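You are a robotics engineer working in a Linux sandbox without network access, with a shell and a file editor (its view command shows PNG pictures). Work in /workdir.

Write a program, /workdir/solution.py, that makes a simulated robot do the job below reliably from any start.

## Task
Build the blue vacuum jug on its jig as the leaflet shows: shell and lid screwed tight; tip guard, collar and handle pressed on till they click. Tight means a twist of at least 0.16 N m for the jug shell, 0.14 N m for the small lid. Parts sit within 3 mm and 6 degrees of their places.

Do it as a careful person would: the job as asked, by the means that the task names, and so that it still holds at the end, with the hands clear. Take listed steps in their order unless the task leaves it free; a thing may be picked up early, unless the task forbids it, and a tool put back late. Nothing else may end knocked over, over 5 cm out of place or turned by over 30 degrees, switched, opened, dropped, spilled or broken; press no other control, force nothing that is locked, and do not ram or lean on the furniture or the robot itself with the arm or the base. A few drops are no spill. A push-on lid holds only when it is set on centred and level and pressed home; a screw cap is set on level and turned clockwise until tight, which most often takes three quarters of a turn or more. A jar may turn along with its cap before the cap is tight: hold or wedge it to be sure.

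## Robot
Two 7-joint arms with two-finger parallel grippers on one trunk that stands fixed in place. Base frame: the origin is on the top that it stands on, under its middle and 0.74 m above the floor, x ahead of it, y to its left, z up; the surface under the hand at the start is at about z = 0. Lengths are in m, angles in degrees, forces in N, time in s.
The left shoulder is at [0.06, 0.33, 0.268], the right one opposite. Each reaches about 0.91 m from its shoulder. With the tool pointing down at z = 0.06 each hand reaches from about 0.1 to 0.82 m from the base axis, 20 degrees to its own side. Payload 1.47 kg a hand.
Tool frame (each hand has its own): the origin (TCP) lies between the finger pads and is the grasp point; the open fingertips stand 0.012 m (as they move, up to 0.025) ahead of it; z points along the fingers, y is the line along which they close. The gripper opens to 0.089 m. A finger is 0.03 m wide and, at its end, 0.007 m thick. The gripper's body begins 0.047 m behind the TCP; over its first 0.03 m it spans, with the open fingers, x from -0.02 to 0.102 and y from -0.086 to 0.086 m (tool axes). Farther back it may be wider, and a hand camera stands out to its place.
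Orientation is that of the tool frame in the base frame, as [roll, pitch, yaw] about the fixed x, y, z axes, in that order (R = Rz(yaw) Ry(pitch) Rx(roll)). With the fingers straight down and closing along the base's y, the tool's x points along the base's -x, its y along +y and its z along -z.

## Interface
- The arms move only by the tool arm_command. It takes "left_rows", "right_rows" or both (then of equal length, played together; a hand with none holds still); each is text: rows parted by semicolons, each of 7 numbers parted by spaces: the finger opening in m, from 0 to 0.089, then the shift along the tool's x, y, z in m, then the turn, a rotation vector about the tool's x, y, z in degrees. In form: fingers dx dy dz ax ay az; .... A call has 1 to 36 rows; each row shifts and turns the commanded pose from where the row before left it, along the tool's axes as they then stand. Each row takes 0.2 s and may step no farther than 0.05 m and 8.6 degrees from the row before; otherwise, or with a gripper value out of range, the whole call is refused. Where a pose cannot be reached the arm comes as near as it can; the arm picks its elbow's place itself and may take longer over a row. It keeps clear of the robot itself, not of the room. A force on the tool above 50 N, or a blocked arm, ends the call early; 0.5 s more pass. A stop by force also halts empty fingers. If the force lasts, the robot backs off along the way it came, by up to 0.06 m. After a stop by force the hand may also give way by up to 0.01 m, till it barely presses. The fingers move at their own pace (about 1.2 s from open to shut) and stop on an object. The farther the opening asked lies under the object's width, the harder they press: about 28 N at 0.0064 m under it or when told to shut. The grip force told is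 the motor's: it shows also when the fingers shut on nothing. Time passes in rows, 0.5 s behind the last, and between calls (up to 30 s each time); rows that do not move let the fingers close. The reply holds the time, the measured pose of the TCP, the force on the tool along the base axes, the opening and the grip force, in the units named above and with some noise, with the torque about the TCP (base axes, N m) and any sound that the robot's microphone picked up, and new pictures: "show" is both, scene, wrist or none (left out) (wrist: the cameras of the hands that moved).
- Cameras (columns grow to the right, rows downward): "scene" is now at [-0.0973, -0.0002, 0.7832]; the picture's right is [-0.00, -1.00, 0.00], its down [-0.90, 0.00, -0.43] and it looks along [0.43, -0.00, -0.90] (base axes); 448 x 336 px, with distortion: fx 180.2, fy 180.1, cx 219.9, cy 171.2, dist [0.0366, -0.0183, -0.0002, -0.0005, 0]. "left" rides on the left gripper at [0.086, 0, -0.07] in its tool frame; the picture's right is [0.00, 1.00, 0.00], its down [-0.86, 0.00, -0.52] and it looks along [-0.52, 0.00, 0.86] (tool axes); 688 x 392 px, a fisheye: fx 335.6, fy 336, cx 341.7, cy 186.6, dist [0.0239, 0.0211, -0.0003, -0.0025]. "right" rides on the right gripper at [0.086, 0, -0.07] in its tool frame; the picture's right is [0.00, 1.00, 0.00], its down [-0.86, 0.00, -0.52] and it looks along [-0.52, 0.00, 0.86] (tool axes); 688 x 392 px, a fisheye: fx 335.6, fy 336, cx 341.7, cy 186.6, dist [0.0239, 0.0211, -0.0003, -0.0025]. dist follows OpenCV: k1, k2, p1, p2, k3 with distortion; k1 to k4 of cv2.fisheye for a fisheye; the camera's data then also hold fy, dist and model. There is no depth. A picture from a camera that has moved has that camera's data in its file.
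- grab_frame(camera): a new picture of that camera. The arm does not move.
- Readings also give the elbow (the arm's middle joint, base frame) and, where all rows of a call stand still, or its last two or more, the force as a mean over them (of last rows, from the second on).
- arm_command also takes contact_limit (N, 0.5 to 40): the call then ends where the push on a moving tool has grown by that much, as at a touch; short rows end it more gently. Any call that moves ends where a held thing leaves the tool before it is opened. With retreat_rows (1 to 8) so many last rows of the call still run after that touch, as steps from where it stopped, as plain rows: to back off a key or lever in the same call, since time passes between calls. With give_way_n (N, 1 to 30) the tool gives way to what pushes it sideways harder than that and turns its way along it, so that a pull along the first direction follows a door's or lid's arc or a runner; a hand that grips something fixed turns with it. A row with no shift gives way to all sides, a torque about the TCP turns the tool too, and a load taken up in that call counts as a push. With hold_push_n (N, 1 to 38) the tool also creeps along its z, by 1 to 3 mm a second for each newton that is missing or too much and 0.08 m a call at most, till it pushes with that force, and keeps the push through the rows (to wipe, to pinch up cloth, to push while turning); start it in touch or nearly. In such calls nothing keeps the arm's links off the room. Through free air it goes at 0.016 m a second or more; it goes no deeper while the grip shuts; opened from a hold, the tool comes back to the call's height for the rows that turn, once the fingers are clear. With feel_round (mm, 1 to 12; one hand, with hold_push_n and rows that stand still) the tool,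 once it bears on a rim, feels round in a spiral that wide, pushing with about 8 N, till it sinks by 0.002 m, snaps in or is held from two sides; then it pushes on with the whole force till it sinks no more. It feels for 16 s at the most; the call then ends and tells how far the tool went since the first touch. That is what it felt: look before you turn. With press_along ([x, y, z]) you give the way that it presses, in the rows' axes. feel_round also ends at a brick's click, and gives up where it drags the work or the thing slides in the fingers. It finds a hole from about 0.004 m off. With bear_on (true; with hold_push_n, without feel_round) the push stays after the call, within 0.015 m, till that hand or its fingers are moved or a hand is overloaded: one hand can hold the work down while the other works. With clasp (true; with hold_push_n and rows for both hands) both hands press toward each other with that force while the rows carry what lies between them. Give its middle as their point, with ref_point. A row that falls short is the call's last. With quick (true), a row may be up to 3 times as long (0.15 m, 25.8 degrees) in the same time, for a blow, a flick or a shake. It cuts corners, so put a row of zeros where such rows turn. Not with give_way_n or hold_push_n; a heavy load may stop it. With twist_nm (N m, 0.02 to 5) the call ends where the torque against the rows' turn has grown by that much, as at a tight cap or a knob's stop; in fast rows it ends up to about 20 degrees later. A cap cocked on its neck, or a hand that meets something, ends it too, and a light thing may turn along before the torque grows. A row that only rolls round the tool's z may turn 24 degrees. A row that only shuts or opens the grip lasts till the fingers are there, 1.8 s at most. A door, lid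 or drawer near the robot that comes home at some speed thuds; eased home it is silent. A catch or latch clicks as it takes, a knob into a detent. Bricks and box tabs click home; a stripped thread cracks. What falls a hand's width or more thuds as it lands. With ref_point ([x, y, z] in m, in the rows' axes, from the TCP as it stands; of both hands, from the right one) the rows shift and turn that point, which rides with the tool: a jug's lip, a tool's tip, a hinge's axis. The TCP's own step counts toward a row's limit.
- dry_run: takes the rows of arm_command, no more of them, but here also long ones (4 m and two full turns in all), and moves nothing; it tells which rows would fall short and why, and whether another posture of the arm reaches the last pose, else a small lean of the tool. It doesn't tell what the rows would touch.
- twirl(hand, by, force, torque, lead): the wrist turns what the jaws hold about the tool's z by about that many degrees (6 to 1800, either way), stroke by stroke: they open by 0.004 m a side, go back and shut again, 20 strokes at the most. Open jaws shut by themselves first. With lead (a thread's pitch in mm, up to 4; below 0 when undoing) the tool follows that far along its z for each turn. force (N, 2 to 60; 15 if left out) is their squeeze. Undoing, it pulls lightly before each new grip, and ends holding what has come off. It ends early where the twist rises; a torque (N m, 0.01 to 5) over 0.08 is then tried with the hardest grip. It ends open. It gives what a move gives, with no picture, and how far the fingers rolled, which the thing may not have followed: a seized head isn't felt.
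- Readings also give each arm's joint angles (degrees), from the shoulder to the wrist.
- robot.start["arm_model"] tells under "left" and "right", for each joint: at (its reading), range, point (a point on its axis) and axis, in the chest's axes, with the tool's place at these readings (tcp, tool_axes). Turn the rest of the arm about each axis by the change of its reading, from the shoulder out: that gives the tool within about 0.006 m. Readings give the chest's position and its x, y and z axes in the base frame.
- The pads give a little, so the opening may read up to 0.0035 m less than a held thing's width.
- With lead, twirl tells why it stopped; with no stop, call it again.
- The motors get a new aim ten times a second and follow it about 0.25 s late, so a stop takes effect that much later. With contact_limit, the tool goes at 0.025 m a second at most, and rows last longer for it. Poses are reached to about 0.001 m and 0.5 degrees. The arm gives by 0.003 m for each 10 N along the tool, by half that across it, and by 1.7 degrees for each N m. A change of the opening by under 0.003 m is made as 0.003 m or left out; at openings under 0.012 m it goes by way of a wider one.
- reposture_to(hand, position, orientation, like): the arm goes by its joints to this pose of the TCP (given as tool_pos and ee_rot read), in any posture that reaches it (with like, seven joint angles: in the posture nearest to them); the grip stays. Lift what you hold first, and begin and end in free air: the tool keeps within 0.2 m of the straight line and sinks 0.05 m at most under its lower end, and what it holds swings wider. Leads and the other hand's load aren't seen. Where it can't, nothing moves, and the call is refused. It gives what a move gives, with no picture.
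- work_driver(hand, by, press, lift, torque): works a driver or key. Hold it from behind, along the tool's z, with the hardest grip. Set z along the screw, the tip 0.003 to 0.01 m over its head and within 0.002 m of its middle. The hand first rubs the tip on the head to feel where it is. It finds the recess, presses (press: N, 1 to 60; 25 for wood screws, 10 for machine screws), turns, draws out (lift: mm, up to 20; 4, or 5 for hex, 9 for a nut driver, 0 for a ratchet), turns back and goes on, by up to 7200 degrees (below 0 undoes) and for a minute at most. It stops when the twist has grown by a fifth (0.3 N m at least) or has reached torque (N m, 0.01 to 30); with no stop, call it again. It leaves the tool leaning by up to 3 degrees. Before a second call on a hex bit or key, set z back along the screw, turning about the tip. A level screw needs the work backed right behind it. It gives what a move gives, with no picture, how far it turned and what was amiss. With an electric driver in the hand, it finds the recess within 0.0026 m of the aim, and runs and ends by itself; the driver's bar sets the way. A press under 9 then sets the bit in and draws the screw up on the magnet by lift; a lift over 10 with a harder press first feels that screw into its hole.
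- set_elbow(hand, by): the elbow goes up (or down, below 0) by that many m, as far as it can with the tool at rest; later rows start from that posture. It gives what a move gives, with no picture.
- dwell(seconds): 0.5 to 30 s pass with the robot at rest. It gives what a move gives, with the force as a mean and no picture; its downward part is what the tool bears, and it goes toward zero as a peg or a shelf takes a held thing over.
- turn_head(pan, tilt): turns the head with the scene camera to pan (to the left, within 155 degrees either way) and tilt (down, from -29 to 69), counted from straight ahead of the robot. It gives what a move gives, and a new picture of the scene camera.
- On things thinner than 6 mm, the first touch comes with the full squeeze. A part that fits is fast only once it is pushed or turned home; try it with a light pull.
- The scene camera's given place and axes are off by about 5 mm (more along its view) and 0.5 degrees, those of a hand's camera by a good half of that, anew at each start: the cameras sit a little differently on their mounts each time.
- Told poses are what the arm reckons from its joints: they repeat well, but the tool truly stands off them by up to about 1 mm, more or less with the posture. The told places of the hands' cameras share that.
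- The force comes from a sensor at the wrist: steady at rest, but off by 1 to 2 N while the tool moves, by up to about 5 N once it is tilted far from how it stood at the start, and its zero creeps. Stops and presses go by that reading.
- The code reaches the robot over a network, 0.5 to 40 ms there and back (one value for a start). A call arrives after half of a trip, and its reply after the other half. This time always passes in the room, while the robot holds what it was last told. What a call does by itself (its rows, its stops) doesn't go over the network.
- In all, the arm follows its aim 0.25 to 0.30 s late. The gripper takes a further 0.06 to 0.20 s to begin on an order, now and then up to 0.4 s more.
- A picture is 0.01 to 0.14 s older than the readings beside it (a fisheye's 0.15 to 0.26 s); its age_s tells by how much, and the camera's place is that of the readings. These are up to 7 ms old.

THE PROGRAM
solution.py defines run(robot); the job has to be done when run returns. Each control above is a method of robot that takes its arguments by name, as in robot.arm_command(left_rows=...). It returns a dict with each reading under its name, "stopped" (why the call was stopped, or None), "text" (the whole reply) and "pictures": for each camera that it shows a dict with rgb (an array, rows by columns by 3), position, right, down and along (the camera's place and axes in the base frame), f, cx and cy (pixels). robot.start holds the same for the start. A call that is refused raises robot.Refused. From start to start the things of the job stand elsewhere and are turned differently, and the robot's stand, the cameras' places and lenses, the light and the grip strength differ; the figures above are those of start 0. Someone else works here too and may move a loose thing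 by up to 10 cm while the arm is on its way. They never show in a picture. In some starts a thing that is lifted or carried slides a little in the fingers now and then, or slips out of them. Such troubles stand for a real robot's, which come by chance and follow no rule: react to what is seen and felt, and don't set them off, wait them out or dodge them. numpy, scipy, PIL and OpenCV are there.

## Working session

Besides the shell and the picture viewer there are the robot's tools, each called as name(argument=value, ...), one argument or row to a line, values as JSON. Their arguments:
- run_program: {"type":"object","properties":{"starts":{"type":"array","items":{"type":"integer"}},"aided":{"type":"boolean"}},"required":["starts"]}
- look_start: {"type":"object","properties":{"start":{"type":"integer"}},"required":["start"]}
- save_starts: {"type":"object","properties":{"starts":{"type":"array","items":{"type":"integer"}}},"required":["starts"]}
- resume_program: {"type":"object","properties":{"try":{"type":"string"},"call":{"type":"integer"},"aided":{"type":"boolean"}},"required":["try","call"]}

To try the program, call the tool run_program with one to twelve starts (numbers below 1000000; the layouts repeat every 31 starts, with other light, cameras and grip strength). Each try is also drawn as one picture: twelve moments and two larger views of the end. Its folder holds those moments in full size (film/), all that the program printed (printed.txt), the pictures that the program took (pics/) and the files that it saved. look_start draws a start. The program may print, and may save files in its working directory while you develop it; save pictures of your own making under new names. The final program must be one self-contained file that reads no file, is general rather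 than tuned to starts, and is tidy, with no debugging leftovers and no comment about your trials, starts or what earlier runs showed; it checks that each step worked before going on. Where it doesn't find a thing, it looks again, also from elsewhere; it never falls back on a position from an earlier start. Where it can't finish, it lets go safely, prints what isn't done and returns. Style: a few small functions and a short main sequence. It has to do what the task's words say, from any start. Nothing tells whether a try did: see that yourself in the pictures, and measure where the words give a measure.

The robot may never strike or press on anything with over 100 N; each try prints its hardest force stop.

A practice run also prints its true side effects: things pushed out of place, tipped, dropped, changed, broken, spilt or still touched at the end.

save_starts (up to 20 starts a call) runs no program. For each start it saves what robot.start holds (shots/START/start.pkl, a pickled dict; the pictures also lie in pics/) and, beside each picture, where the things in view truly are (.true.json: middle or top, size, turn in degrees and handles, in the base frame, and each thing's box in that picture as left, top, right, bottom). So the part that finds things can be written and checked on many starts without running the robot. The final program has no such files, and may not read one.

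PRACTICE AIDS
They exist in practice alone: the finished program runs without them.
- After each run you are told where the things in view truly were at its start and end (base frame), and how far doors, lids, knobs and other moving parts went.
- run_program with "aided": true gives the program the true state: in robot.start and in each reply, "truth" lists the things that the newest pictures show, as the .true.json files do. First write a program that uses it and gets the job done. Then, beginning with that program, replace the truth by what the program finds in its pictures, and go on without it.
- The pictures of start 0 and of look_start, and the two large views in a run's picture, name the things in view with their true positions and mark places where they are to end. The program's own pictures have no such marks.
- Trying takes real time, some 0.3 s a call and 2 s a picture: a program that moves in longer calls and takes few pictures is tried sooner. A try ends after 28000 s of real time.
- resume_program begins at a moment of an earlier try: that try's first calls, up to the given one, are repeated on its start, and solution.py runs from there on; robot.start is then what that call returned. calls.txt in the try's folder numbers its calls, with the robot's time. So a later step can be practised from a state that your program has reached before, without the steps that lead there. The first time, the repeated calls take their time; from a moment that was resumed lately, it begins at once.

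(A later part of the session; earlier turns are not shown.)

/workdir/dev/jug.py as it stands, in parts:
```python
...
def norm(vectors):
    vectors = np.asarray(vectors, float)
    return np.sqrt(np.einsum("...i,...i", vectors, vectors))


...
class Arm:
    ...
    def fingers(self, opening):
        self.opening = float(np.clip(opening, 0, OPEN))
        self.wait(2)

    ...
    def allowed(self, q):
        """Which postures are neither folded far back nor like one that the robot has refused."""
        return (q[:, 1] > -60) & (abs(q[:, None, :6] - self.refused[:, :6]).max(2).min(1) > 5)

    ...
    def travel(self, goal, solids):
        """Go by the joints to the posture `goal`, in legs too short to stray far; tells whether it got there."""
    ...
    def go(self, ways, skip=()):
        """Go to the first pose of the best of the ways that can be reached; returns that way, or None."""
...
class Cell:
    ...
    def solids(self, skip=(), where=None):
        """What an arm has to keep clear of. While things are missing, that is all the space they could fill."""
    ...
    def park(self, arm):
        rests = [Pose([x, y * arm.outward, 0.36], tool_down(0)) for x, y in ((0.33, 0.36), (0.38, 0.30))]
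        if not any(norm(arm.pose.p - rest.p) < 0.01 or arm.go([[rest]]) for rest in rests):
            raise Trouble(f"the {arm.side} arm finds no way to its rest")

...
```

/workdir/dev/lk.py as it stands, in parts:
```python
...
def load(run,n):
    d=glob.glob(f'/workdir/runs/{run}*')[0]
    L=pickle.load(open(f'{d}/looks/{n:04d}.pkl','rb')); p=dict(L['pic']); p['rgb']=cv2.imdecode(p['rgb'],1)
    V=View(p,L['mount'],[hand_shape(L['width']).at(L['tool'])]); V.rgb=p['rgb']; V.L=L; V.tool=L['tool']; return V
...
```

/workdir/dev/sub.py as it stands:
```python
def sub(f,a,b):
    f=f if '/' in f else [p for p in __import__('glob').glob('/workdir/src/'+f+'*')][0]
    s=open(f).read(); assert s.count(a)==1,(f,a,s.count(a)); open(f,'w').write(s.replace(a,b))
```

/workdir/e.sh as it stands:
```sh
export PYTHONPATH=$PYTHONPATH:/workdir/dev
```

```bash
cd /workdir && cat src/7_work.py; cat dev/harness.py dev/wrapper.py dev/inject.py; cat build.sh
```

```text
# ---------------------------------------------------------------- handling

def close_look(cell, arm, part, reach, spins=None):
    """Bring the part's pose up to date from a picture; tells whether the picture, if it covers the place, shows it."""
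    view = arm.look(cell.blinds(part))
    if math.isnan(view.agreement(part.shape, cell.where[part])):
        return True
    pose = view.locate(part, cell.where[part], reach, spins)
    if part is LINER and pose.tilt < 45:
        pose = view.fit(part.shape, pose, np.array([MM, MM, 2 * MM, 1, 1, 0]))
    else:
        pose = Pose([*pose.p[:2], cell.where[part].p[2]], pose.R)
    seen = view.agreement(part.shape, pose) > 0.8 * part.least(pose)
    if seen:
        cell.enter(part, pose)
    return seen


def approach(cell, choices):
    """Go to a part by the first of the plans that works; returns the arm and the grip."""
    for arm, load, q in choices:
        arm.fingers(load.hold.opening)
        if arm.travel(q, cell.solids()):
            return arm, load
        cell.park(arm)
    raise Trouble("there is no way to it")


def take(cell, choices):
    """Go to a part, look at it from near by, grip it and lift it; returns the arm."""
    arm, load = approach(cell, choices)
    part, grip, cell.in_work = load.part, load.pose.inverse(), load.part
    planned = cell.where[part] @ grip
    seen = close_look(cell, arm, part, 0.010, NEARLY if part is HANDLE else None)
    tool = cell.where[part] @ grip
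    if not seen or norm(tool.p - planned.p) > 0.012 or (planned.inverse() @ tool).angle > 12:
        raise Trouble("it is not where it was")
    arm.move(tool.backed(0.055))
    if arm.move(tool.backed(0.003), step=0.01, contact_limit=8):
        raise Trouble("the fingers met something beside it")
    arm.settle(tool)
    close_look(cell, arm, part, 0.003, [0])
    arm.settle(cell.where[part] @ grip)
    arm.grasp(load, cell.where[part])
    del cell.where[part]
    arm.load.sighting = Sighting(arm.look(cell.blinds(part)), part.shape, arm.load_pose)
    if part is not cell.engaged:
        lift(cell, arm)
    return arm


def lift(cell, arm):
    """Lift the load off what it is on: a hand's breadth off the bench, or clear of the jug."""
    step, place = STEP_OF[arm.load.part], arm.load_pose.p
    on_jug = norm((place - step.seats(cell.where[JIG])[0].p)[:2]) < 0.04
    arm.rise(0.016, step=0.004)
    arm.rise(max(0.044, (step.clear + 0.02 - place[2]) * on_jug), step=0.011)
    arm.check_grip()


def refit_load(arm, view):
    """See how far the part has slid, swung or rolled between the pads since it was taken; tells whether it is seen."""
    part, edges, tool = arm.load.part, arm.load.sighting, arm.pose
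    pads, reach = tool.backed(0.006 - finger_reach(arm.width)), 60 if part.tumbled else 24
    swung = [pads @ Pose(R=turn("y", angle)) @ pads.inverse() @ arm.load_pose for angle in range(-reach, reach + 1)]
    drops = np.array([drop * MM / 2 * down for drop in range(-4, 25) for down in (tool.R[:, 2], -UP)])
    play = np.array([0.3 * MM, 0.3 * MM, MM, 0.1, 0.1, 0.1])
    poses = [arm.load_pose, view.fit(edges, arm.load_pose, play, pads),
             view.fit(edges, view.slide(edges, swung, drops), play + [0, 0, 0, 0, 1, 0], pads)]
    shares = np.nan_to_num([view.agreement(edges, pose, 0.1) for pose in poses])
    pose = poses[np.argmax(shares > max(shares) - (0.04 if part.tumbled else 0.12))]
    if part in (COLLAR, LID):
        pose = view.slide(edges, [pose @ Pose(R=turn("z", angle / 2)) for angle in range(-24, 25)], np.zeros((1, 3)))
    if max(shares) > 0.35:
        arm.load.pose = tool.inverse() @ pose
    return max(shares) > 0.35


def aim(arm, pose):
    """The tool's pose that brings the part in the hand to that pose."""
    return pose @ arm.load.pose.inverse()


def let_go(arm):
    if arm.load:
        arm.release()
    arm.withdraw()


def carry(arm, choices):
    """Bring the load above a spot of the first of the choices that has one in reach; returns that spot."""
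    for spots in filter(None, choices):
        way = arm.go(putting(spots, arm.load), holder(arm.load.part, spots))
        if way:
            return way[1] @ arm.load.pose
    raise Trouble("there is no way to a free place")


def put_down(cell, arm, choices):
    """Set the load down on the bench. If it is not seen to stand as it should, its place stays in doubt."""
    part, toppled = arm.load.part, arm.load.rest.p[2] > 0
    for _ in range(2):
        spot = carry(arm, choices)
        seen = refit_load(arm, arm.look())
        true = seen and (spot.inverse() @ arm.load_pose).angle < 8
        if true or not seen:
            break
    arm.settle(aim(arm, Pose(spot.p + 0.04 * UP, (spot if true else arm.load_pose).R)), arm.load.pose.p)
    arm.rise(-0.025, step=0.01, contact_limit=6)
    height = (lower_in if part is HANDLE and true else lower)(arm, spot, 0.003 if true else 0.02)
    let_go(arm)
    cell.where[part] = spot
    if true and height < 0.005 and not toppled:
        cell.in_work = None


def restage(cell, step):
    """Move a part to a better place on the bench; tells whether there was a way to."""
    choices, spots = restage_plans(cell, step)
    if choices:
        print(f"moving the {step.part.name} to a free place")
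        put_down(cell, take(cell, choices), [spots])
    return bool(choices)


def drag(cell, part):
    """Set the shut fingertips on a part that no grip gets at, and draw it a little way into the open."""
    ways = draggings(cell, part)
    for arm in sorted(cell.arms, key=lambda arm: norm(arm.shoulder - cell.where[part].p)):
        arm.fingers(0)
        way = next(filter(None, (arm.go([way], [part]) for way in ways)), None)
        if way:
            print(f"drawing the {part.name} into the open")
            cell.in_work = part
            if arm.rise(-0.055, step=0.005, contact_limit=3):
                arm.move(arm.aimed.shifted(way[2].p - way[1].p), step=0.003, hold_push_n=3)
            arm.withdraw()
            return True
    return False


def line_up(cell, arm, step, seat):
    """The seat, corrected by where a picture shows the step's base."""
    view = arm.look()
    if not refit_load(arm, view) or (Pose(R=seat.R.T) @ arm.load_pose).angle > 13:
        raise Trouble("it does not sit in the fingers as it did")
    view.blinds += [step.part.solid(arm.load_pose), *cell.blinds(step.base)]
    known = cell.where[step.base]
    seen = view.fit(step.base.shape, view.locate(step.base, known, 0.003, [0]), np.array([MM, MM, 0, 0, 0, 0]))
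    if not view.agreement(step.base.shape, seen, 0.15) > 0.8 * step.base.plain:
        seen = known
    top = step.base.shape.height * UP
    return Pose([*(seen.apply(top) + step.beside * cell.where[JIG].R[:, 1])[:2], seat.p[2]], seat.R)


def bring_over(cell, arm, step):
    """Bring the load close above its seat, lined up with it; returns the seat."""
    way = arm.go(seating(cell, step, arm.load), [JIG, *cell.built])
    if not way:
        raise Trouble("there is no way to the jig")
    seat = (way[1] @ arm.load.pose).shifted((step.home - step.touch) * UP)
    arm.check_grip()
    for height in [step.clear + 0.015] + [step.touch + 0.012] * (step.part is SHELL):
        if arm.move(aim(arm, seat.shifted((height - step.home) * UP)), step=0.01, contact_limit=6):
            raise Trouble("it meets something on its way down")
        seat = line_up(cell, arm, step, seat)
        arm.settle(aim(arm, seat.shifted((height - step.home - 0.008) * UP)), arm.load.pose.p)
    return seat


def inspect(cell, arm, step, seat):
    """Whether a picture shows the part where it should sit."""
    part, view = step.part, arm.look(cell.blinds(step.part))
    spins = part.headings if part is LID else NEARLY if len(part.headings) > 1 else [0]
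    pose = fit_all(part.shape, view.locate(part, seat, 0.003, spins), [view])
    if part is LINER:  # it may lean a little on the cushion, which the gasket has to allow for
        cell.where[part] = Pose([*pose.p[:2], seat.p[2]], pose.R)
    return agreed(part, pose, [view]) > 0.8 * part.plain and step.sits(pose, seat, 0.003)


def put_on(cell, arm, step):
    """Bring the load home. A click or a tight thread shows that it is there; else a picture has to."""
    part = step.part
    seat = Pose([*arm.load_pose.p[:2], step.home]) if part is cell.engaged else bring_over(cell, arm, step)
    cell.heard = ""
    for action in step.actions:
        action(arm, step, seat)
    if step.fastens:
        cell.built.append(part)
    cell.where[part] = seat
    let_go(arm)
    if inspect(cell, arm, step, seat):
        cell.built += [part] * (not step.fastens)
    elif step.fastens:
        print(f"the {part.name} is fast, though the picture does not show it quite in its place")
    else:
        raise Trouble("it is not seen in its place")


def empty_hand(cell, arm):
    """Set down what the hand still holds, unless that is fast on the jug, and draw the hand back from things."""
    if arm.holds() and arm.load.part not in (cell.engaged, *cell.built):
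        step = STEP_OF[arm.load.part]
        if arm.load_pose.p[2] < step.clear + 0.02:
            lift(cell, arm)
        put_down(cell, arm, [goals(cell, step, upright) for upright in (True, False)])
    if arm.load or arm.room(arm.joints[None], cell.solids())[0] < 0.02:
        let_go(arm)


def clear_hands(cell):
    """Bring both hands to their rests, empty. A part that was still in work is no longer known to be anywhere."""
    for arm in cell.arms:
        empty_hand(cell, arm)
    if cell.in_work not in (None, *cell.built):
        cell.lose(cell.in_work)
    cell.in_work = None
    for arm in sorted(cell.arms, key=lambda arm: arm.pose.p[2]):
        cell.park(arm)


def find_again(cell, step):
    """Hunt for a part, first on the jug if it was lost there. A loose part may have fallen into its place."""
    part, seat = step.part, step.seats(cell.where[JIG])[0]
    half = np.array([0.04, 0.04, (step.clear + 0.02 - step.home) / 2])
    middle = seat.p + (half[2] + part.shape.middle[2] - part.shape.depth(seat.R)) * UP
    near = cell.last[part].p[2] > 0.01 and norm((cell.last[part].p - seat.p)[:2]) < 0.08
    cell.recover(part, [(middle, half, [seat])] * bool(near))
    if not step.fastens and step.sits(cell.where[part], seat, 0.006):
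        cell.built.append(part)


def make_room(cell, step):
    """Move a later part that would be out of reach at its turn; tells whether there was one."""
    return any(not seat_plans(cell, later, 1) and restage(cell, later) for later in STEPS[STEPS.index(step) + 1:])


def work_on(cell, step):
    """Put the part on, or else move it to where that can be done from."""
    choices = seat_plans(cell, step)
    if choices:
        put_on(cell, take(cell, choices), step)
    elif not restage(cell, step) and not drag(cell, step.part):
        raise Trouble("no arm can reach it")


def install(cell, step):
    """Work on a step till it is done. After a trouble the hands are cleared and what is in doubt is looked for."""
    troubles = []
    for attempt in range(20):
        try:
            clear_hands(cell)
            for each in [each for each in STEPS if each.part in cell.missing]:
                find_again(cell, each)
            if step.part in cell.built:
                return
            if attempt > 8 or not make_room(cell, step):
                work_on(cell, step)
        except Trouble as trouble:
            troubles.append(f"{(cell.in_work or step.part).name}: {trouble}")
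            print(troubles[-1])
            if troubles.count(troubles[-1]) == 4:
                break
    raise Trouble(f"the {step.part.name} does not go on")


def stand_down(cell):
    """Leave both hands empty and clear of the work. What can go nowhere else is set down where it is."""
    for _ in range(3):
        try:
            return clear_hands(cell)
        except Trouble as trouble:
            print(f"the hands are not clear: {trouble}")
        for arm in cell.arms:
            if arm.load:
                with contextlib.suppress(Trouble):
                    arm.rise(-arm.load_pose.p[2], contact_limit=4)
                    let_go(arm)


def run(robot):
    cell = Cell(robot)
    try:
        cell.get_ready()
        for step in STEPS:
            install(cell, step)
    except Trouble as trouble:
        print(f"giving up: {trouble}")
    stand_down(cell)
    left = [step.part.name for step in STEPS if step.part not in cell.built]
    print("not done: " + ", ".join(left) if left else "the jug is built")
"""dev wrapper: logs calls, keeps pictures and states"""
import sys,os,pickle,time,traceback,functools
sys.path.insert(0,'/workdir/dev')
import jug
from jug import *
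np.set_printoptions(precision=4,suppress=True,linewidth=200)
HAND=['left']; T0=time.time(); N=[0]; PICS=[]; TRUTH={}
NM={CAP:'small base cap',GUARD:'tip guard',CUSHION:'rubber cushion',LINER:'glass liner',GASKET:'neck gasket',SHELL:'jug shell',RING:'trim ring',COLLAR:'spout collar',STRAINER:'short strainer',LID:'small lid',HANDLE:'jug handle'}
ALL={t.name:t for t in [*SEARCH_ORDER,HANDLE]}
def log(*a): print(f'{N[0]:3d} {time.time()-T0:4.0f}s',*a,file=open('log.txt','a'))
TROUBLES=[]; LIMIT=[8]
def _print(*a):
    log('PRINT',*a); print(*a)
    if 'moving' not in a[0] and 'giving' not in a[0] and ':' in a[0]: TROUBLES.append(a[0])
    if 'not found' in a[0] or TROUBLES.count(a[0])>=3 or len(TROUBLES)>LIMIT[0]: raise SystemError('dev abort')
jug.print=_print
def fmt(p): return 'None' if p is None else f'{(p.p*1000).round(1)} t{p.tilt:.1f} y{p.yaw:.1f}'
def vs(th,p):
    t=TRUTH.get(NM.get(th))
    if t is None or p is None: return ''
    c=np.array(t['centre']); m=th.middle(p)
    if th is HANDLE: m=p.apply([0,0,0.0645])
    return f"| err {((m-c)*1000).round(1)} truth t{t['tilt']} y{t['yaw']}"
_call=Cell.call
def call(s,name,**kw):
    try: r=_call(s,name,**kw)
    except s.robot.Refused as e: log('   REFUSED',name,kw.get('position'),np.round(kw.get('like',0)),e); raise
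    N[0]+=1
    h=HAND[0]=kw.get('hand') or ('left' if 'left_rows' in kw else 'right' if 'right_rows' in kw else HAND[0])
    extra=[l for l in r['text'].split('\n') if not l.startswith(('t:','left','right','chest','head','stops so'))]
    rows=kw.get(h+'_rows','')
    log('   .',name[:3],h[0],rows.count(';')+1,{k:v for k,v in kw.items() if not k.endswith('rows') and k not in('like','position','orientation','hand')} or '',r.get('t'),r.get(h+'_tool_pos'),r.get(h+'_ee_rot'),'q7',r[h+'_joint angles'][6],'F',r.get(h+'_force'),'M',r.get(h+'_moment'),'w',r.get(h+'_grip_width'),r.get(h+'_gripper_force'),extra or '')
    if r.get('pictures'):
        TRUTH.clear(); TRUTH.update({t['name']:t for t in r.get('truth') or []})
        p=dict(r['pictures'][h]); p['rgb']=cv2.imencode('.png',p['rgb'])[1]; a=s.arms[h=='right']
        os.makedirs('looks',exist_ok=True)
        pickle.dump(dict(pic=p,truth=dict(TRUTH),side=h,width=a.width,tool=a.pose,mount=a.mount,where={k.name:v for k,v in s.where.items()},load=a.load and (a.load.part.name,a.load.pose,a.load.sighting),built=[t.name for t in s.built],by=next(f.name for f in traceback.extract_stack()[::-1] if f.name not in('call','follow','wait','look'))),open(f'looks/{N[0]:04d}.pkl','wb'))
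    return r
Cell.call=call
SHARES=[]
_ag=View.agreement
def ag(s,*a,**k):
    r=_ag(s,*a,**k); SHARES.append(round(float(r),2)); return r
View.agreement=ag
def wrap_(owner,name,after):
    f=getattr(owner,name)
    @functools.wraps(f)
    def g(*a,**k):
        SHARES.clear(); t=time.time()
        try: r=f(*a,**k)
        except Trouble as e: log(name,'TROUBLE',e,SHARES[-4:]); raise
        log(name,after(r,*a,**k)); return r
    setattr(owner,name,g)
wrap_(jug,'find',lambda r,th,v,h=():f'{th.name} n={len(v)} {fmt(r)} {[(round(float(d[0]),2),round(float(d[1]),2)) for d in jug.DEBUG]}' if hasattr(jug,'DEBUG') else f'{th.name} n={len(v)} {fmt(r)}')
wrap_(jug,'calibrate',lambda r,v,j:f'n={len(v)} {fmt(r[0])} jig {fmt(r[1])} {SHARES[-4:]}')
wrap_(jug,'close_look',lambda r,c,a,p,*x:f'{p.name} {SHARES} {fmt(c.where.get(p))} {vs(p,c.where.get(p))}')
_rl=jug.refit_load
def rl(arm,view):
    b=arm.load.pose; SHARES.clear()
    try: return _rl(arm,view)
    finally:
        pt=arm.load.part; log('refit',pt.name,SHARES,'moved',((pt.middle(arm.load.pose)-pt.middle(b))*1000).round(1),Rotation.from_matrix(arm.load.pose.R@b.R.T).as_rotvec(degrees=True).round(1),vs(pt,arm.load_pose))
jug.refit_load=rl
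wrap_(jug,'line_up',lambda r,c,a,s,seat:f'{SHARES[-1:]} {fmt(r)} shift {((r.p-seat.p)*1000).round(1)}')
wrap_(jug,'lower',lambda r,a,*x,**k:f'{r*1000:.1f}')
_fit=jug.fit_all; LAST=[None]
def fit(*a,**k): LAST[0]=_fit(*a,**k); return LAST[0]
jug.fit_all=fit
RATED=[]
_rt=jug.rating
def rt(*a): r=_rt(*a); RATED.append(round(float(r),2)); return r
jug.rating=rt
def scanned(r,c,th,m,h,hints):
    x=sorted(RATED)[::-1][:4]; RATED.clear(); return f'{th.name} at {m.round(2)} h{h[0]} {x} {fmt(r[1])} {vs(th,r[1])}'
wrap_(Cell,'scan',scanned)
wrap_(Cell,'recover',lambda r,c,th,*a:f'{th.name} {fmt(c.where[th])}')
wrap_(jug,'inspect',lambda r,c,a,s,seat:f'{s.part.name} {r} {SHARES} {fmt(seat.inverse()@LAST[0])} {vs(s.part,LAST[0])}')
wrap_(jug,'restage',lambda r,c,s:f'{s.part.name} {r} {fmt(c.where.get(s.part))}')
_take=jug.take
def take(c,ch):
    a,l,q=ch[0]; log('take',l.part.name,a.side,'lean',round(180-l.pose.tilt),'rest',round(l.rest.tilt),round(l.rest.p[2]*1000),'cost',round(l.cost,1),q.round()); return _take(c,ch)
jug.take=take
def state(c): return dict(where={k.name:v for k,v in c.where.items()},built=[t.name for t in c.built],mounts=[a.mount for a in c.arms],n=N[0],model=c.robot.start['arm_model'],chest=c.robot.start['chest position'])
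_install=jug.install
def install(c,step):
    log('=== STEP',step.part.name); pickle.dump(state(c),open(f'state_{N[0]}.pkl','wb'))
    return _install(c,step)
jug.install=install
class RB:
    def __init__(s,robot,S): s._r=robot; s.start={**robot.start,'arm_model':S['model'],'chest position':S['chest']}
    def __getattr__(s,n): return getattr(s._r,n)
def resume(robot,path):
    S=pickle.load(open(path,'rb')); N[0]=S['n']
    def ready(c):
        c.where={ALL[k]:v for k,v in S['where'].items()}; c.built=[ALL[k] for k in S['built']]; c.missing=set()
        for a,m in zip(c.arms,S['mounts']): a.mount=m; a.opening=a.width
    Cell.get_ready=ready; inst=jug.install
    jug.install=lambda c,s: None if s.part in c.built else inst(c,s)
    go(RB(robot,S))
def go(robot):
    try: jug.run(robot)
    except Exception as e: log(traceback.format_exc()); print('EXC',repr(e)[:200])
    log('END')
import sys; sys.path.insert(0,'/workdir/dev')
import harness
def run(robot): harness.go(robot)
"""full build in which parts are let go on purpose, to try the recovery"""
import sys; sys.path.insert(0,'/workdir/dev')
import harness
from harness import *
import jug
PLAN={}; RNG=[None]; LIMIT[0]=40
def drop(arm,moving):
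    c=arm.cell; rng=RNG[0]; part=arm.load.part; ph=PLAN.pop(part)
    room=arm.room(arm.joints[None],c.solids())[0]; k=moving*float(room>0.035)
    v=k*turn('z',rng.uniform(0,360))@[rng.uniform(.003,.009),0,0.004]; w=k*rng.uniform(-4.5,4.5,3)
    poses=[nudged(arm.aimed,np.append(v*i,w*i)) for i in range(1,5)]
    steps=[a.inverse()@b for a,b in zip([arm.aimed,*poses],poses)]; op=min(OPEN,arm.load.hold.width+0.016)
    rows=[(arm.opening if i<1 else op,*s.p,*Rotation.from_matrix(s.R).as_rotvec(degrees=True)) for i,s in enumerate(steps)]
    harness.call(c,'arm_command',**{arm.side+'_rows':'; '.join(' '.join(f'{x:.6f}' for x in r) for r in rows)})
    harness.call(c,'dwell',seconds=2); arm.aimed=arm.pose; arm.opening=op
    log('DROP',part.name,ph,arm.load_pose.p.round(3),round(room,3))
    raise Trouble(f'injected {ph}')
_lift=jug.lift
def lift(c,arm):
    _lift(c,arm)
    if PLAN.get(arm.load.part)=='lift': drop(arm,1)
jug.lift=lift
_bo=jug.bring_over
def bo(c,arm,step):
    r=_bo(c,arm,step)
    if PLAN.get(step.part) in('hover','travel'): drop(arm,0)
    return r
jug.bring_over=bo
def call(c,name,**kw):
    r=harness.call(c,name,**kw)
    if name=='reposture_to':
        arm=c.arms[kw['hand']=='right']
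        if arm.load and PLAN.get(arm.load.part)=='travel' and not r['stopped'] and (arm.load_pose.p[2]>0.1 or RNG[0].random()<.4): arm.aimed=arm.pose; drop(arm,1)
    return r
Cell.call=call
_inst=jug.install; BENCH_MODE=[False]
def install(c,step):
    if not BENCH_MODE[0]:
        try: TROUBLES.clear(); return _inst(c,step)
        except (Trouble,SystemError) as e: log('FAILED',step.part.name,e); print('FAILED',step.part.name); raise Trouble('dev')
jug.install=install
def setup(robot,parts,phases):
    rng=RNG[0]=np.random.default_rng(int(robot.start['pictures']['scene']['rgb'].astype(int).sum()))
    for p in parts: PLAN[ALL[p]]=phases[rng.integers(len(phases))]
def go(robot,parts,phases,state=None):
    setup(robot,parts,phases); log('PLAN',{k.name:v for k,v in PLAN.items()})
    harness.resume(robot,state) if state else harness.go(robot)
cat /workdir/src/*.py > /workdir/dev/jug.py
```

```bash
cd /workdir && . ./e.sh && python - <<'E'
from sub import sub
sub('7','''    for arm, load, q in choices:
        arm.fingers(load.hold.opening)
        if arm.travel(q, cell.solids()):
            return arm, load
        cell.park(arm)
''','''    for arm, load, q in choices:
        if arm.allowed(q[None])[0]:
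            arm.fingers(load.hold.opening)
            if arm.travel(q, cell.solids()):
                return arm, load
            cell.park(arm)
''')
E
sh build.sh; cp dev/jug.py solution.py; python -c "import solution"; awk 'length>120' solution.py | wc -l
```

```text
0
```

run_program(
  starts=[216,200,201,202,203,204],
)

```text
start 216: the program ran to its end; ended at 1368 s after 859 calls; force stops 0; side effects: none; picture: runs/063_start216/film.png
truly, at the start (base frame, m): small base cap middle [0.087, 0.091, 0.01], turned -180.0 degrees; rubber cushion middle [0.201, 0.27, 0.006], turned 27.0 degrees; glass liner middle [0.375, -0.01, 0.044], turned 102.0 degrees; neck gasket middle [0.266, 0.384, 0.006], turned 33.0 degrees; trim ring middle [0.184, 0.109, 0.002], turned 162.0 degrees; short strainer middle [0.502, -0.27, 0.021], turned 69.0 degrees; tip guard middle [0.424, 0.392, 0.006], turned -144.0 degrees; jug shell middle [0.315, 0.146, 0.043], turned -169.0 degrees; spout collar middle [0.274, -0.209, 0.018], turned 84.0 degrees; jug handle middle [0.365, -0.301, 0.064], turned 90.0 degrees; small lid middle [0.265, -0.323, 0.016], turned 153.0 degrees; leaflet middle [0.52, -0.007, 0.133], turned -92.0 degrees
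truly, at the end (base frame, m): small base cap middle [0.23, -0.04, 0.022], turned 145.0 degrees; trim ring middle [0.23, -0.04, 0.146], turned 78.0 degrees; jug shell middle [0.23, -0.04, 0.092], turned -106.0 degrees; spout collar middle [0.23, -0.039, 0.167], turned -90.0 degrees; jug handle middle [0.23, 0.018, 0.132], turned -90.0 degrees; small lid middle [0.23, -0.033, 0.188], turned -90.0 degrees
moving the liner to a free place
liner: the right hand did not get there (stopped in row 4 (right hand): the held thing left the tool; the commanded pose is now the measured one)
moving the liner to a free place
moving the shell to a free place
moving the strainer to a free place
moving the lid to a free place
trim ring: the right hand did not get there (stopped (right hand): the held thing left the tool; the commanded pose is now the measured one)
the jug is built

start 200: the program ran to its end; ended at 1007 s after 644 calls; force stops 0; side effects: none; picture: runs/063_start200/film.png
truly, at the start (base frame, m): small base cap middle [0.324, 0.287, 0.01], turned -95.0 degrees; rubber cushion middle [0.164, 0.473, 0.006], turned 32.0 degrees; glass liner middle [0.413, 0.488, 0.068], turned -117.0 degrees; neck gasket middle [0.291, 0.561, 0.006], turned 89.0 degrees; trim ring middle [0.347, -0.375, 0.002], turned 138.0 degrees; short strainer middle [0.167, 0.203, 0.021], turned -24.0 degrees; tip guard middle [0.442, 0.233, 0.006], turned -170.0 degrees; jug shell middle [0.418, 0.104, 0.043], turned 28.0 degrees; spout collar middle [0.303, -0.059, 0.018], turned -126.0 degrees; jug handle middle [0.415, -0.151, 0.064], turned 90.0 degrees; small lid middle [0.12, -0.205, 0.016], turned 28.0 degrees; leaflet middle [0.584, 0.11, 0.133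], turned -90.0 degrees
truly, at the end (base frame, m): small base cap middle [0.28, 0.11, 0.022], turned -154.0 degrees; trim ring middle [0.28, 0.11, 0.146], turned -164.0 degrees; jug shell middle [0.28, 0.11, 0.092], turned -138.0 degrees; spout collar middle [0.28, 0.111, 0.167], turned -90.0 degrees; jug handle middle [0.28, 0.168, 0.132], turned -90.0 degrees; small lid middle [0.28, 0.117, 0.188], turned -94.0 degrees; leaflet middle [0.584, 0.11, 0.133], turned -90.0 degrees
moving the cushion to a free place
cushion: the fingers stand at 32.9 mm, not at 34.8
moving the shell to a free place
moving the lid to a free place
gasket: the left hand did not get there (stopped in row 4 (left hand): the held thing left the tool; the commanded pose is now the measured one)
the jug is built

start 201: the program ran to its end; ended at 858 s after 535 calls; force stops 0; side effects: none; picture: runs/063_start201/film.png
truly, at the start (base frame, m): small base cap middle [0.219, 0.322, 0.01], turned -1.0 degrees; rubber cushion middle [0.29, 0.221, 0.006], turned -66.0 degrees; glass liner middle [0.04, 0.176, 0.068], turned -148.0 degrees; neck gasket middle [0.485, 0.433, 0.006], turned -70.0 degrees; trim ring middle [0.426, -0.266, 0.002], turned -31.0 degrees; short strainer middle [0.142, -0.136, 0.021], turned -102.0 degrees; tip guard middle [0.102, 0.099, 0.006], turned -83.0 degrees; jug shell middle [0.362, 0.12, 0.043], turned 150.0 degrees; spout collar middle [0.299, -0.071, 0.018], turned 76.0 degrees; jug handle middle [0.365, -0.201, 0.064], turned 90.0 degrees; small lid middle [0.397, -0.371, 0.016], turned -5.0 degrees; leaflet middle [0.534, 0.06, 0.133], turned -90.0 degrees
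truly, at the end (base frame, m): small base cap middle [0.23, 0.06, 0.022], turned -95.0 degrees; trim ring middle [0.23, 0.061, 0.146], turned 27.0 degrees; short strainer middle [0.229, 0.06, 0.15], turned -66.0 degrees; jug shell middle [0.23, 0.06, 0.092], turned -88.0 degrees; spout collar middle [0.23, 0.061, 0.167], turned -91.0 degrees; jug handle middle [0.231, 0.118, 0.132], turned -91.0 degrees; small lid middle [0.23, 0.067, 0.188], turned -91.0 degrees
moving the shell to a free place
moving the base cap to a free place
the jug is built

start 202: the program ran to its end; ended at 1086 s after 687 calls; force stops 0; side effects: none; picture: runs/063_start202/film.png
truly, at the start (base frame, m): small base cap middle [0.123, 0.197, 0.01], turned -125.0 degrees; rubber cushion middle [0.544, 0.259, 0.006], turned 118.0 degrees; glass liner middle [0.45, 0.437, 0.068], turned -162.0 degrees; neck gasket middle [0.22, 0.474, 0.006], turned 101.0 degrees; trim ring middle [0.334, -0.128, 0.002], turned 5.0 degrees; short strainer middle [0.1, -0.029, 0.021], turned 119.0 degrees; tip guard middle [0.325, 0.311, 0.006], turned -3.0 degrees; jug shell middle [0.412, 0.122, 0.042], turned -31.0 degrees; spout collar middle [0.245, -0.308, 0.018], turned -81.0 degrees; jug handle middle [0.415, -0.251, 0.064], turned 90.0 degrees; small lid middle [0.453, -0.368, 0.016], turned 89.0 degrees; leaflet middle [0.561, -0.024, 0.133], turned -91.0 degrees
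truly, at the end (base frame, m): small base cap middle [0.28, 0.01, 0.022], turned -155.0 degrees; glass liner middle [0.281, 0.011, 0.094], turned 41.0 degrees; neck gasket middle [0.28, 0.01, 0.159], turned -49.0 degrees; trim ring middle [0.28, 0.01, 0.146], turned 33.0 degrees; short strainer middle [0.28, 0.011, 0.15], turned 148.0 degrees; jug shell middle [0.28, 0.01, 0.092], turned 90.0 degrees; spout collar middle [0.28, 0.011, 0.167], turned -91.0 degrees; jug handle middle [0.281, 0.068, 0.132], turned -91.0 degrees; small lid middle [0.28, 0.017, 0.188], turned -91.0 degrees
moving the shell to a free place
moving the base cap to a free place
collar: there is no way to the jig
lid: the right hand did not get there (stopped in row 4 (right hand): the held thing left the tool; the commanded pose is now the measured one)
the jug is built

start 203: the program ran to its end; ended at 1031 s after 648 calls; force stops 1, the hardest at 50 N; side effects: none; picture: runs/063_start203/film.png
truly, at the start (base frame, m): small base cap middle [0.066, 0.193, 0.01], turned 128.0 degrees; rubber cushion middle [0.195, 0.381, 0.006], turned 57.0 degrees; glass liner middle [0.355, 0.657, 0.068], turned 49.0 degrees; neck gasket middle [0.539, 0.454, 0.006], turned 103.0 degrees; trim ring middle [0.381, 0.04, 0.002], turned -54.0 degrees; short strainer middle [0.421, 0.175, 0.021], turned 97.0 degrees; tip guard middle [0.311, 0.318, 0.006], turned 145.0 degrees; jug shell middle [0.458, 0.315, 0.042], turned 7.0 degrees; spout collar middle [0.491, -0.188, 0.018], turned -26.0 degrees; jug handle middle [0.415, -0.101, 0.064], turned 90.0 degrees; small lid middle [0.322, -0.119, 0.016], turned 10.0 degrees; leaflet middle [0.584, 0.16, 0.133], turned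 -90.0 degrees
truly, at the end (base frame, m): small base cap middle [0.28, 0.16, 0.022], turned 145.0 degrees; trim ring middle [0.28, 0.16, 0.146], turned -141.0 degrees; jug shell middle [0.28, 0.16, 0.092], turned -147.0 degrees; spout collar middle [0.28, 0.161, 0.167], turned -92.0 degrees; jug handle middle [0.282, 0.218, 0.132], turned -92.0 degrees; small lid middle [0.28, 0.167, 0.188], turned -91.0 degrees; leaflet middle [0.584, 0.16, 0.133], turned -90.0 degrees
moving the cushion to a free place
moving the shell to a free place
moving the base cap to a free place
trim ring: the left hand did not get there (stopped (left hand): the held thing left the tool; the commanded pose is now the measured one)
the jug is built

start 204: the program ran to its end; ended at 1017 s after 645 calls; force stops 0; side effects: none; picture: runs/063_start204/film.png
truly, at the start (base frame, m): small base cap middle [0.086, 0.114, 0.01], turned -66.0 degrees; rubber cushion middle [0.416, 0.105, 0.006], turned -23.0 degrees; glass liner middle [0.405, 0.38, 0.072], turned -90.0 degrees; neck gasket middle [0.324, 0.45, 0.006], turned -154.0 degrees; trim ring middle [0.408, -0.242, 0.002], turned -106.0 degrees; short strainer middle [0.354, 0.109, 0.021], turned -173.0 degrees; tip guard middle [0.199, 0.191, 0.006], turned 65.0 degrees; jug shell middle [0.399, 0.247, 0.043], turned -2.0 degrees; spout collar middle [0.324, -0.05, 0.018], turned -115.0 degrees; jug handle middle [0.415, -0.151, 0.064], turned 90.0 degrees; small lid middle [0.268, -0.27, 0.016], turned 128.0 degrees; leaflet middle [0.569, 0.12, 0.133], turned -90.0 degrees
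truly, at the end (base frame, m): small base cap middle [0.28, 0.11, 0.022], turned -35.0 degrees; glass liner middle [0.281, 0.109, 0.094], turned -154.0 degrees; neck gasket middle [0.281, 0.109, 0.159], turned 144.0 degrees; trim ring middle [0.28, 0.109, 0.146], turned -108.0 degrees; jug shell middle [0.28, 0.11, 0.092], turned -83.0 degrees; spout collar middle [0.28, 0.111, 0.167], turned -90.0 degrees; jug handle middle [0.28, 0.168, 0.132], turned -90.0 degrees; small lid middle [0.28, 0.117, 0.188], turned -91.0 degrees; leaflet middle [0.569, 0.12, 0.133], turned -90.0 degrees
moving the shell to a free place
moving the strainer to a free place
moving the lid to a free place
lid: the right hand did not get there (stopped in row 3 (right hand): the held thing left the tool; the commanded pose is now the measured one)
moving the base cap to a free place
the jug is built
```

View /workdir/runs/063_start216/film.png

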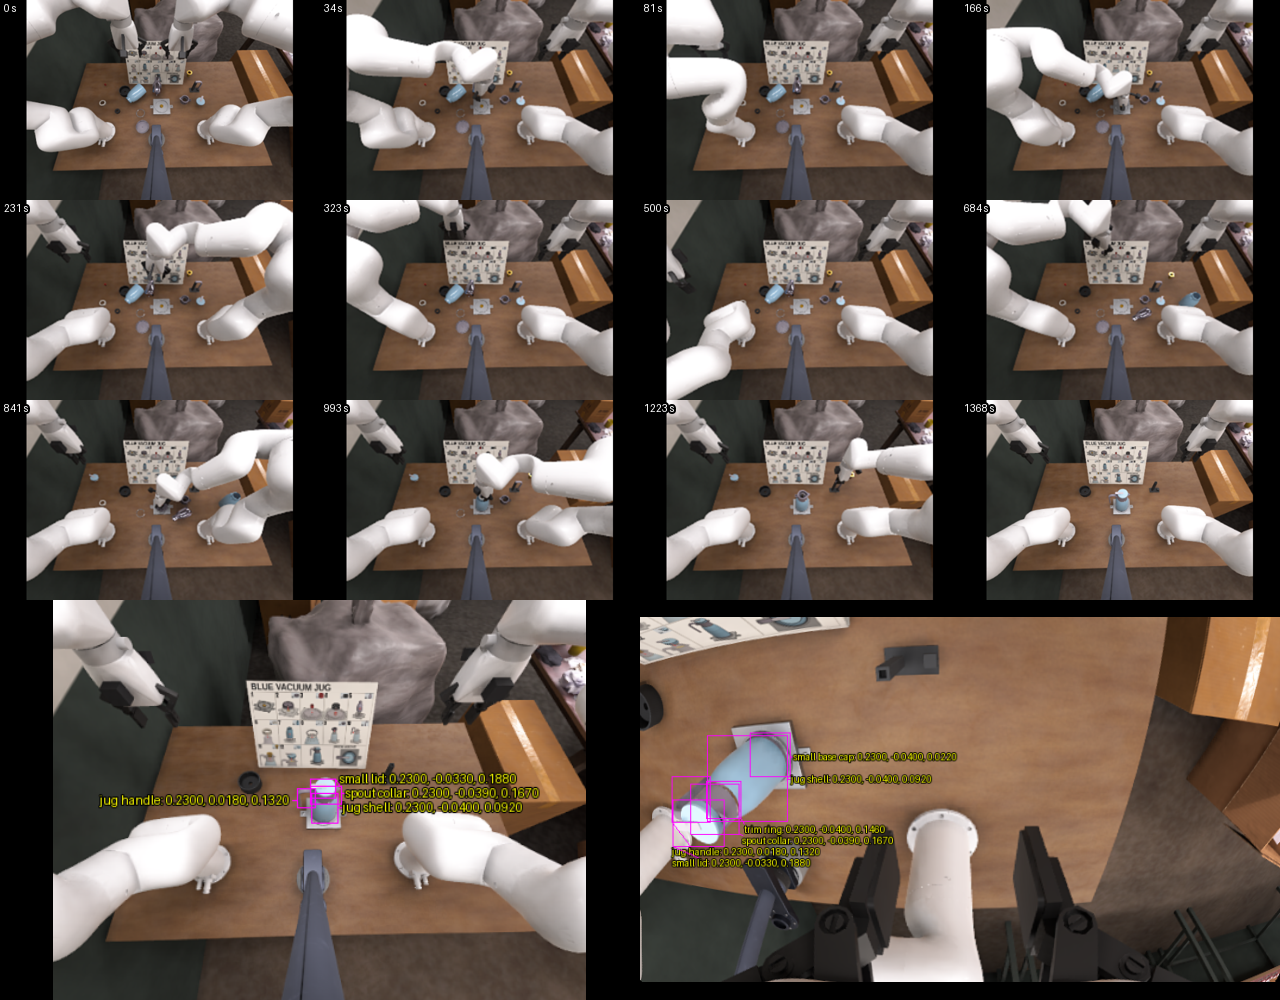

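```bash
cd /workdir; ls runs/063_start216 runs/063_start216/pics | head -30; du -sh runs; df -h . | tail -1; head -c 1500 runs/063_start216/calls.txt
```

```text
runs/063_start216:
calls.txt
film
film.png
pics
printed.txt
solution.py

runs/063_start216/pics:
000_left.json
000_left.png
000_right.json
000_right.png
000_scene.json
000_scene.png
007_left.json
007_left.png
016_right.json
016_right.png
024_left.json
024_left.png
028_left.json
028_left.png
034_right.json
034_right.png
038_right.json
038_right.png
047_left.json
047_left.png
056_right.json
3.4G	runs
/dev/vda        252G  5.2G   77G   7% /
1 1.0 s arm_command
2 2.1 s arm_command
3 4.2 s reposture_to
4 6.2 s reposture_to
5 7.7 s reposture_to
6 8.4 s arm_command
7 10.1 s reposture_to
8 11.8 s reposture_to
9 13.5 s reposture_to
10 15.2 s reposture_to
11 16.9 s reposture_to
12 18.5 s reposture_to
13 19.3 s arm_command
14 22.9 s reposture_to
15 24.6 s reposture_to
16 26.2 s reposture_to
17 27.7 s reposture_to
18 29.3 s reposture_to
19 30.0 s arm_command
20 32.2 s reposture_to
21 34.3 s reposture_to
22 35.0 s arm_command
23 37.0 s reposture_to
24 38.9 s reposture_to
25 40.5 s reposture_to
26 42.0 s reposture_to
27 42.7 s arm_command
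28 44.9 s reposture_to
29 47.0 s reposture_to
30 47.7 s arm_command
31 50.2 s reposture_to
32 52.1 s reposture_to
33 53.1 s reposture_to
34 54.9 s reposture_to
35 56.5 s reposture_to
36 58.2 s reposture_to
37 58.9 s arm_command
38 60.7 s reposture_to
39 62.4 s reposture_to
40 64.0 s reposture_to
41 65.7 s reposture_to
42 67.4 s reposture_to
43 69.1 s reposture_to
44 69.8 s arm_command
45 71.5 s reposture_to
46 73.2 s reposture_to
47 74.9 s reposture_to
48 75.9 s reposture_to
49 77.6 s reposture_to
50 79.4 s reposture_to
51 81.1 s reposture_to
52 81.8 s arm_command
53 83.7 s reposture_to
54 85.6 s reposture_to
55 87.4 s reposture_to
56 88.5 s reposture_to
57 90.3 s reposture_to
58 92.2 s reposture_to
59 94.0 s reposture_to
60 95.0 s reposture_to
61 95.8 s arm_command
62 106.6 s reposture_to
63 108.3 s reposture_to
64 109.9 s reposture_to
65 110.6 s arm_command
66 123.5 s reposture_to
67 12
```

```bash
cd /workdir && . ./e.sh && cat > dev/final.py <<'E'
"""last true place of each part in harness runs"""
import sys,glob,pickle,numpy as np
sys.path.insert(0,'/workdir/dev')
import jug
Z={'small base cap':22,'tip guard':28,'rubber cushion':28,'glass liner':94,'neck gasket':159,'jug shell':92,'trim ring':146,'spout collar':167,'short strainer':150,'small lid':188,'jug handle':132}
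Y={'spout collar':1,'small lid':7,'jug handle':57.5}
for d in sorted(sum([glob.glob(f'/workdir/runs/{a}*') for a in sys.argv[1:]],[])):
    last={}
    for f in sorted(glob.glob(d+'/looks/*.pkl')):
        L=pickle.load(open(f,'rb'))
        for k,t in L['truth'].items(): last[k]=(t,f[-8:-4])
        J=L['where'].get('jig')
    if not last: continue
    j=np.round(J.p,2)*1000; out=[]
    for k,z in Z.items():
        if k not in last: out.append(k.split()[-1]+' ?'); continue
        t,n=last[k]; e=np.array(t['centre'])*1000-j-[0,Y.get(k,0),z]
        tilt=min(t['tilt'],180-t['tilt']) if k.split()[-1] in('guard','cushion','gasket','ring') else t['tilt']
        if np.linalg.norm(e)>1.6 or tilt>1.5: out.append(f"{k.split()[-1]}@{n} {e.round(1)} t{t['tilt']}")
    print(d.split('/')[-1],'; '.join(out))
E
python dev/final.py 062 057_start113 058_start125 058_start126
cat > dev/w_inj.py <<'E'
import sys; sys.path.insert(0,'/workdir/dev')
import numpy as np, inject
def run(robot):
    rng=np.random.default_rng(int(robot.start['pictures']['left']['rgb'].astype(int).sum()))
    names=['base cap','tip guard','cushion','liner','gasket','shell','trim ring','collar','handle','strainer','lid']
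    inject.go(robot,list(rng.choice(names,3,replace=False)),['lift','travel','hover','travel'])
E
cp dev/w_inj.py solution.py
```

```text
057_start113 
058_start125 handle@0642 [-5.  -0.5  0. ] t0
058_start126 
062_start133 
062_start164 handle@0741 [2.  0.5 0. ] t0
062_start165 
062_start166 
062_start167 handle@0581 [2.  0.5 0. ] t0
062_start176 
062_start179 
062_start181 
062_start182 
062_start183 
062_start184 
062_start185 cap@0159 [-143.  131.  -12.] t0; guard@0159 [194. 432. -22.] t0; cushion@0159 [-29. 310. -22.] t0; liner@0159 [145.  30. -50.] t75; gasket@0159 [  36.  424. -153.] t0; shell@0159 [ 85. 186. -49.] t94; ring@0159 [ -46.  149. -144.] t0; collar@0159 [  44. -170. -149.] t0; strainer@0159 [ 272. -230. -129.] t0; lid@0159 [  35. -290. -172.] t0; handle@0159 [ 135.  -318.5  -68. ] t0
```

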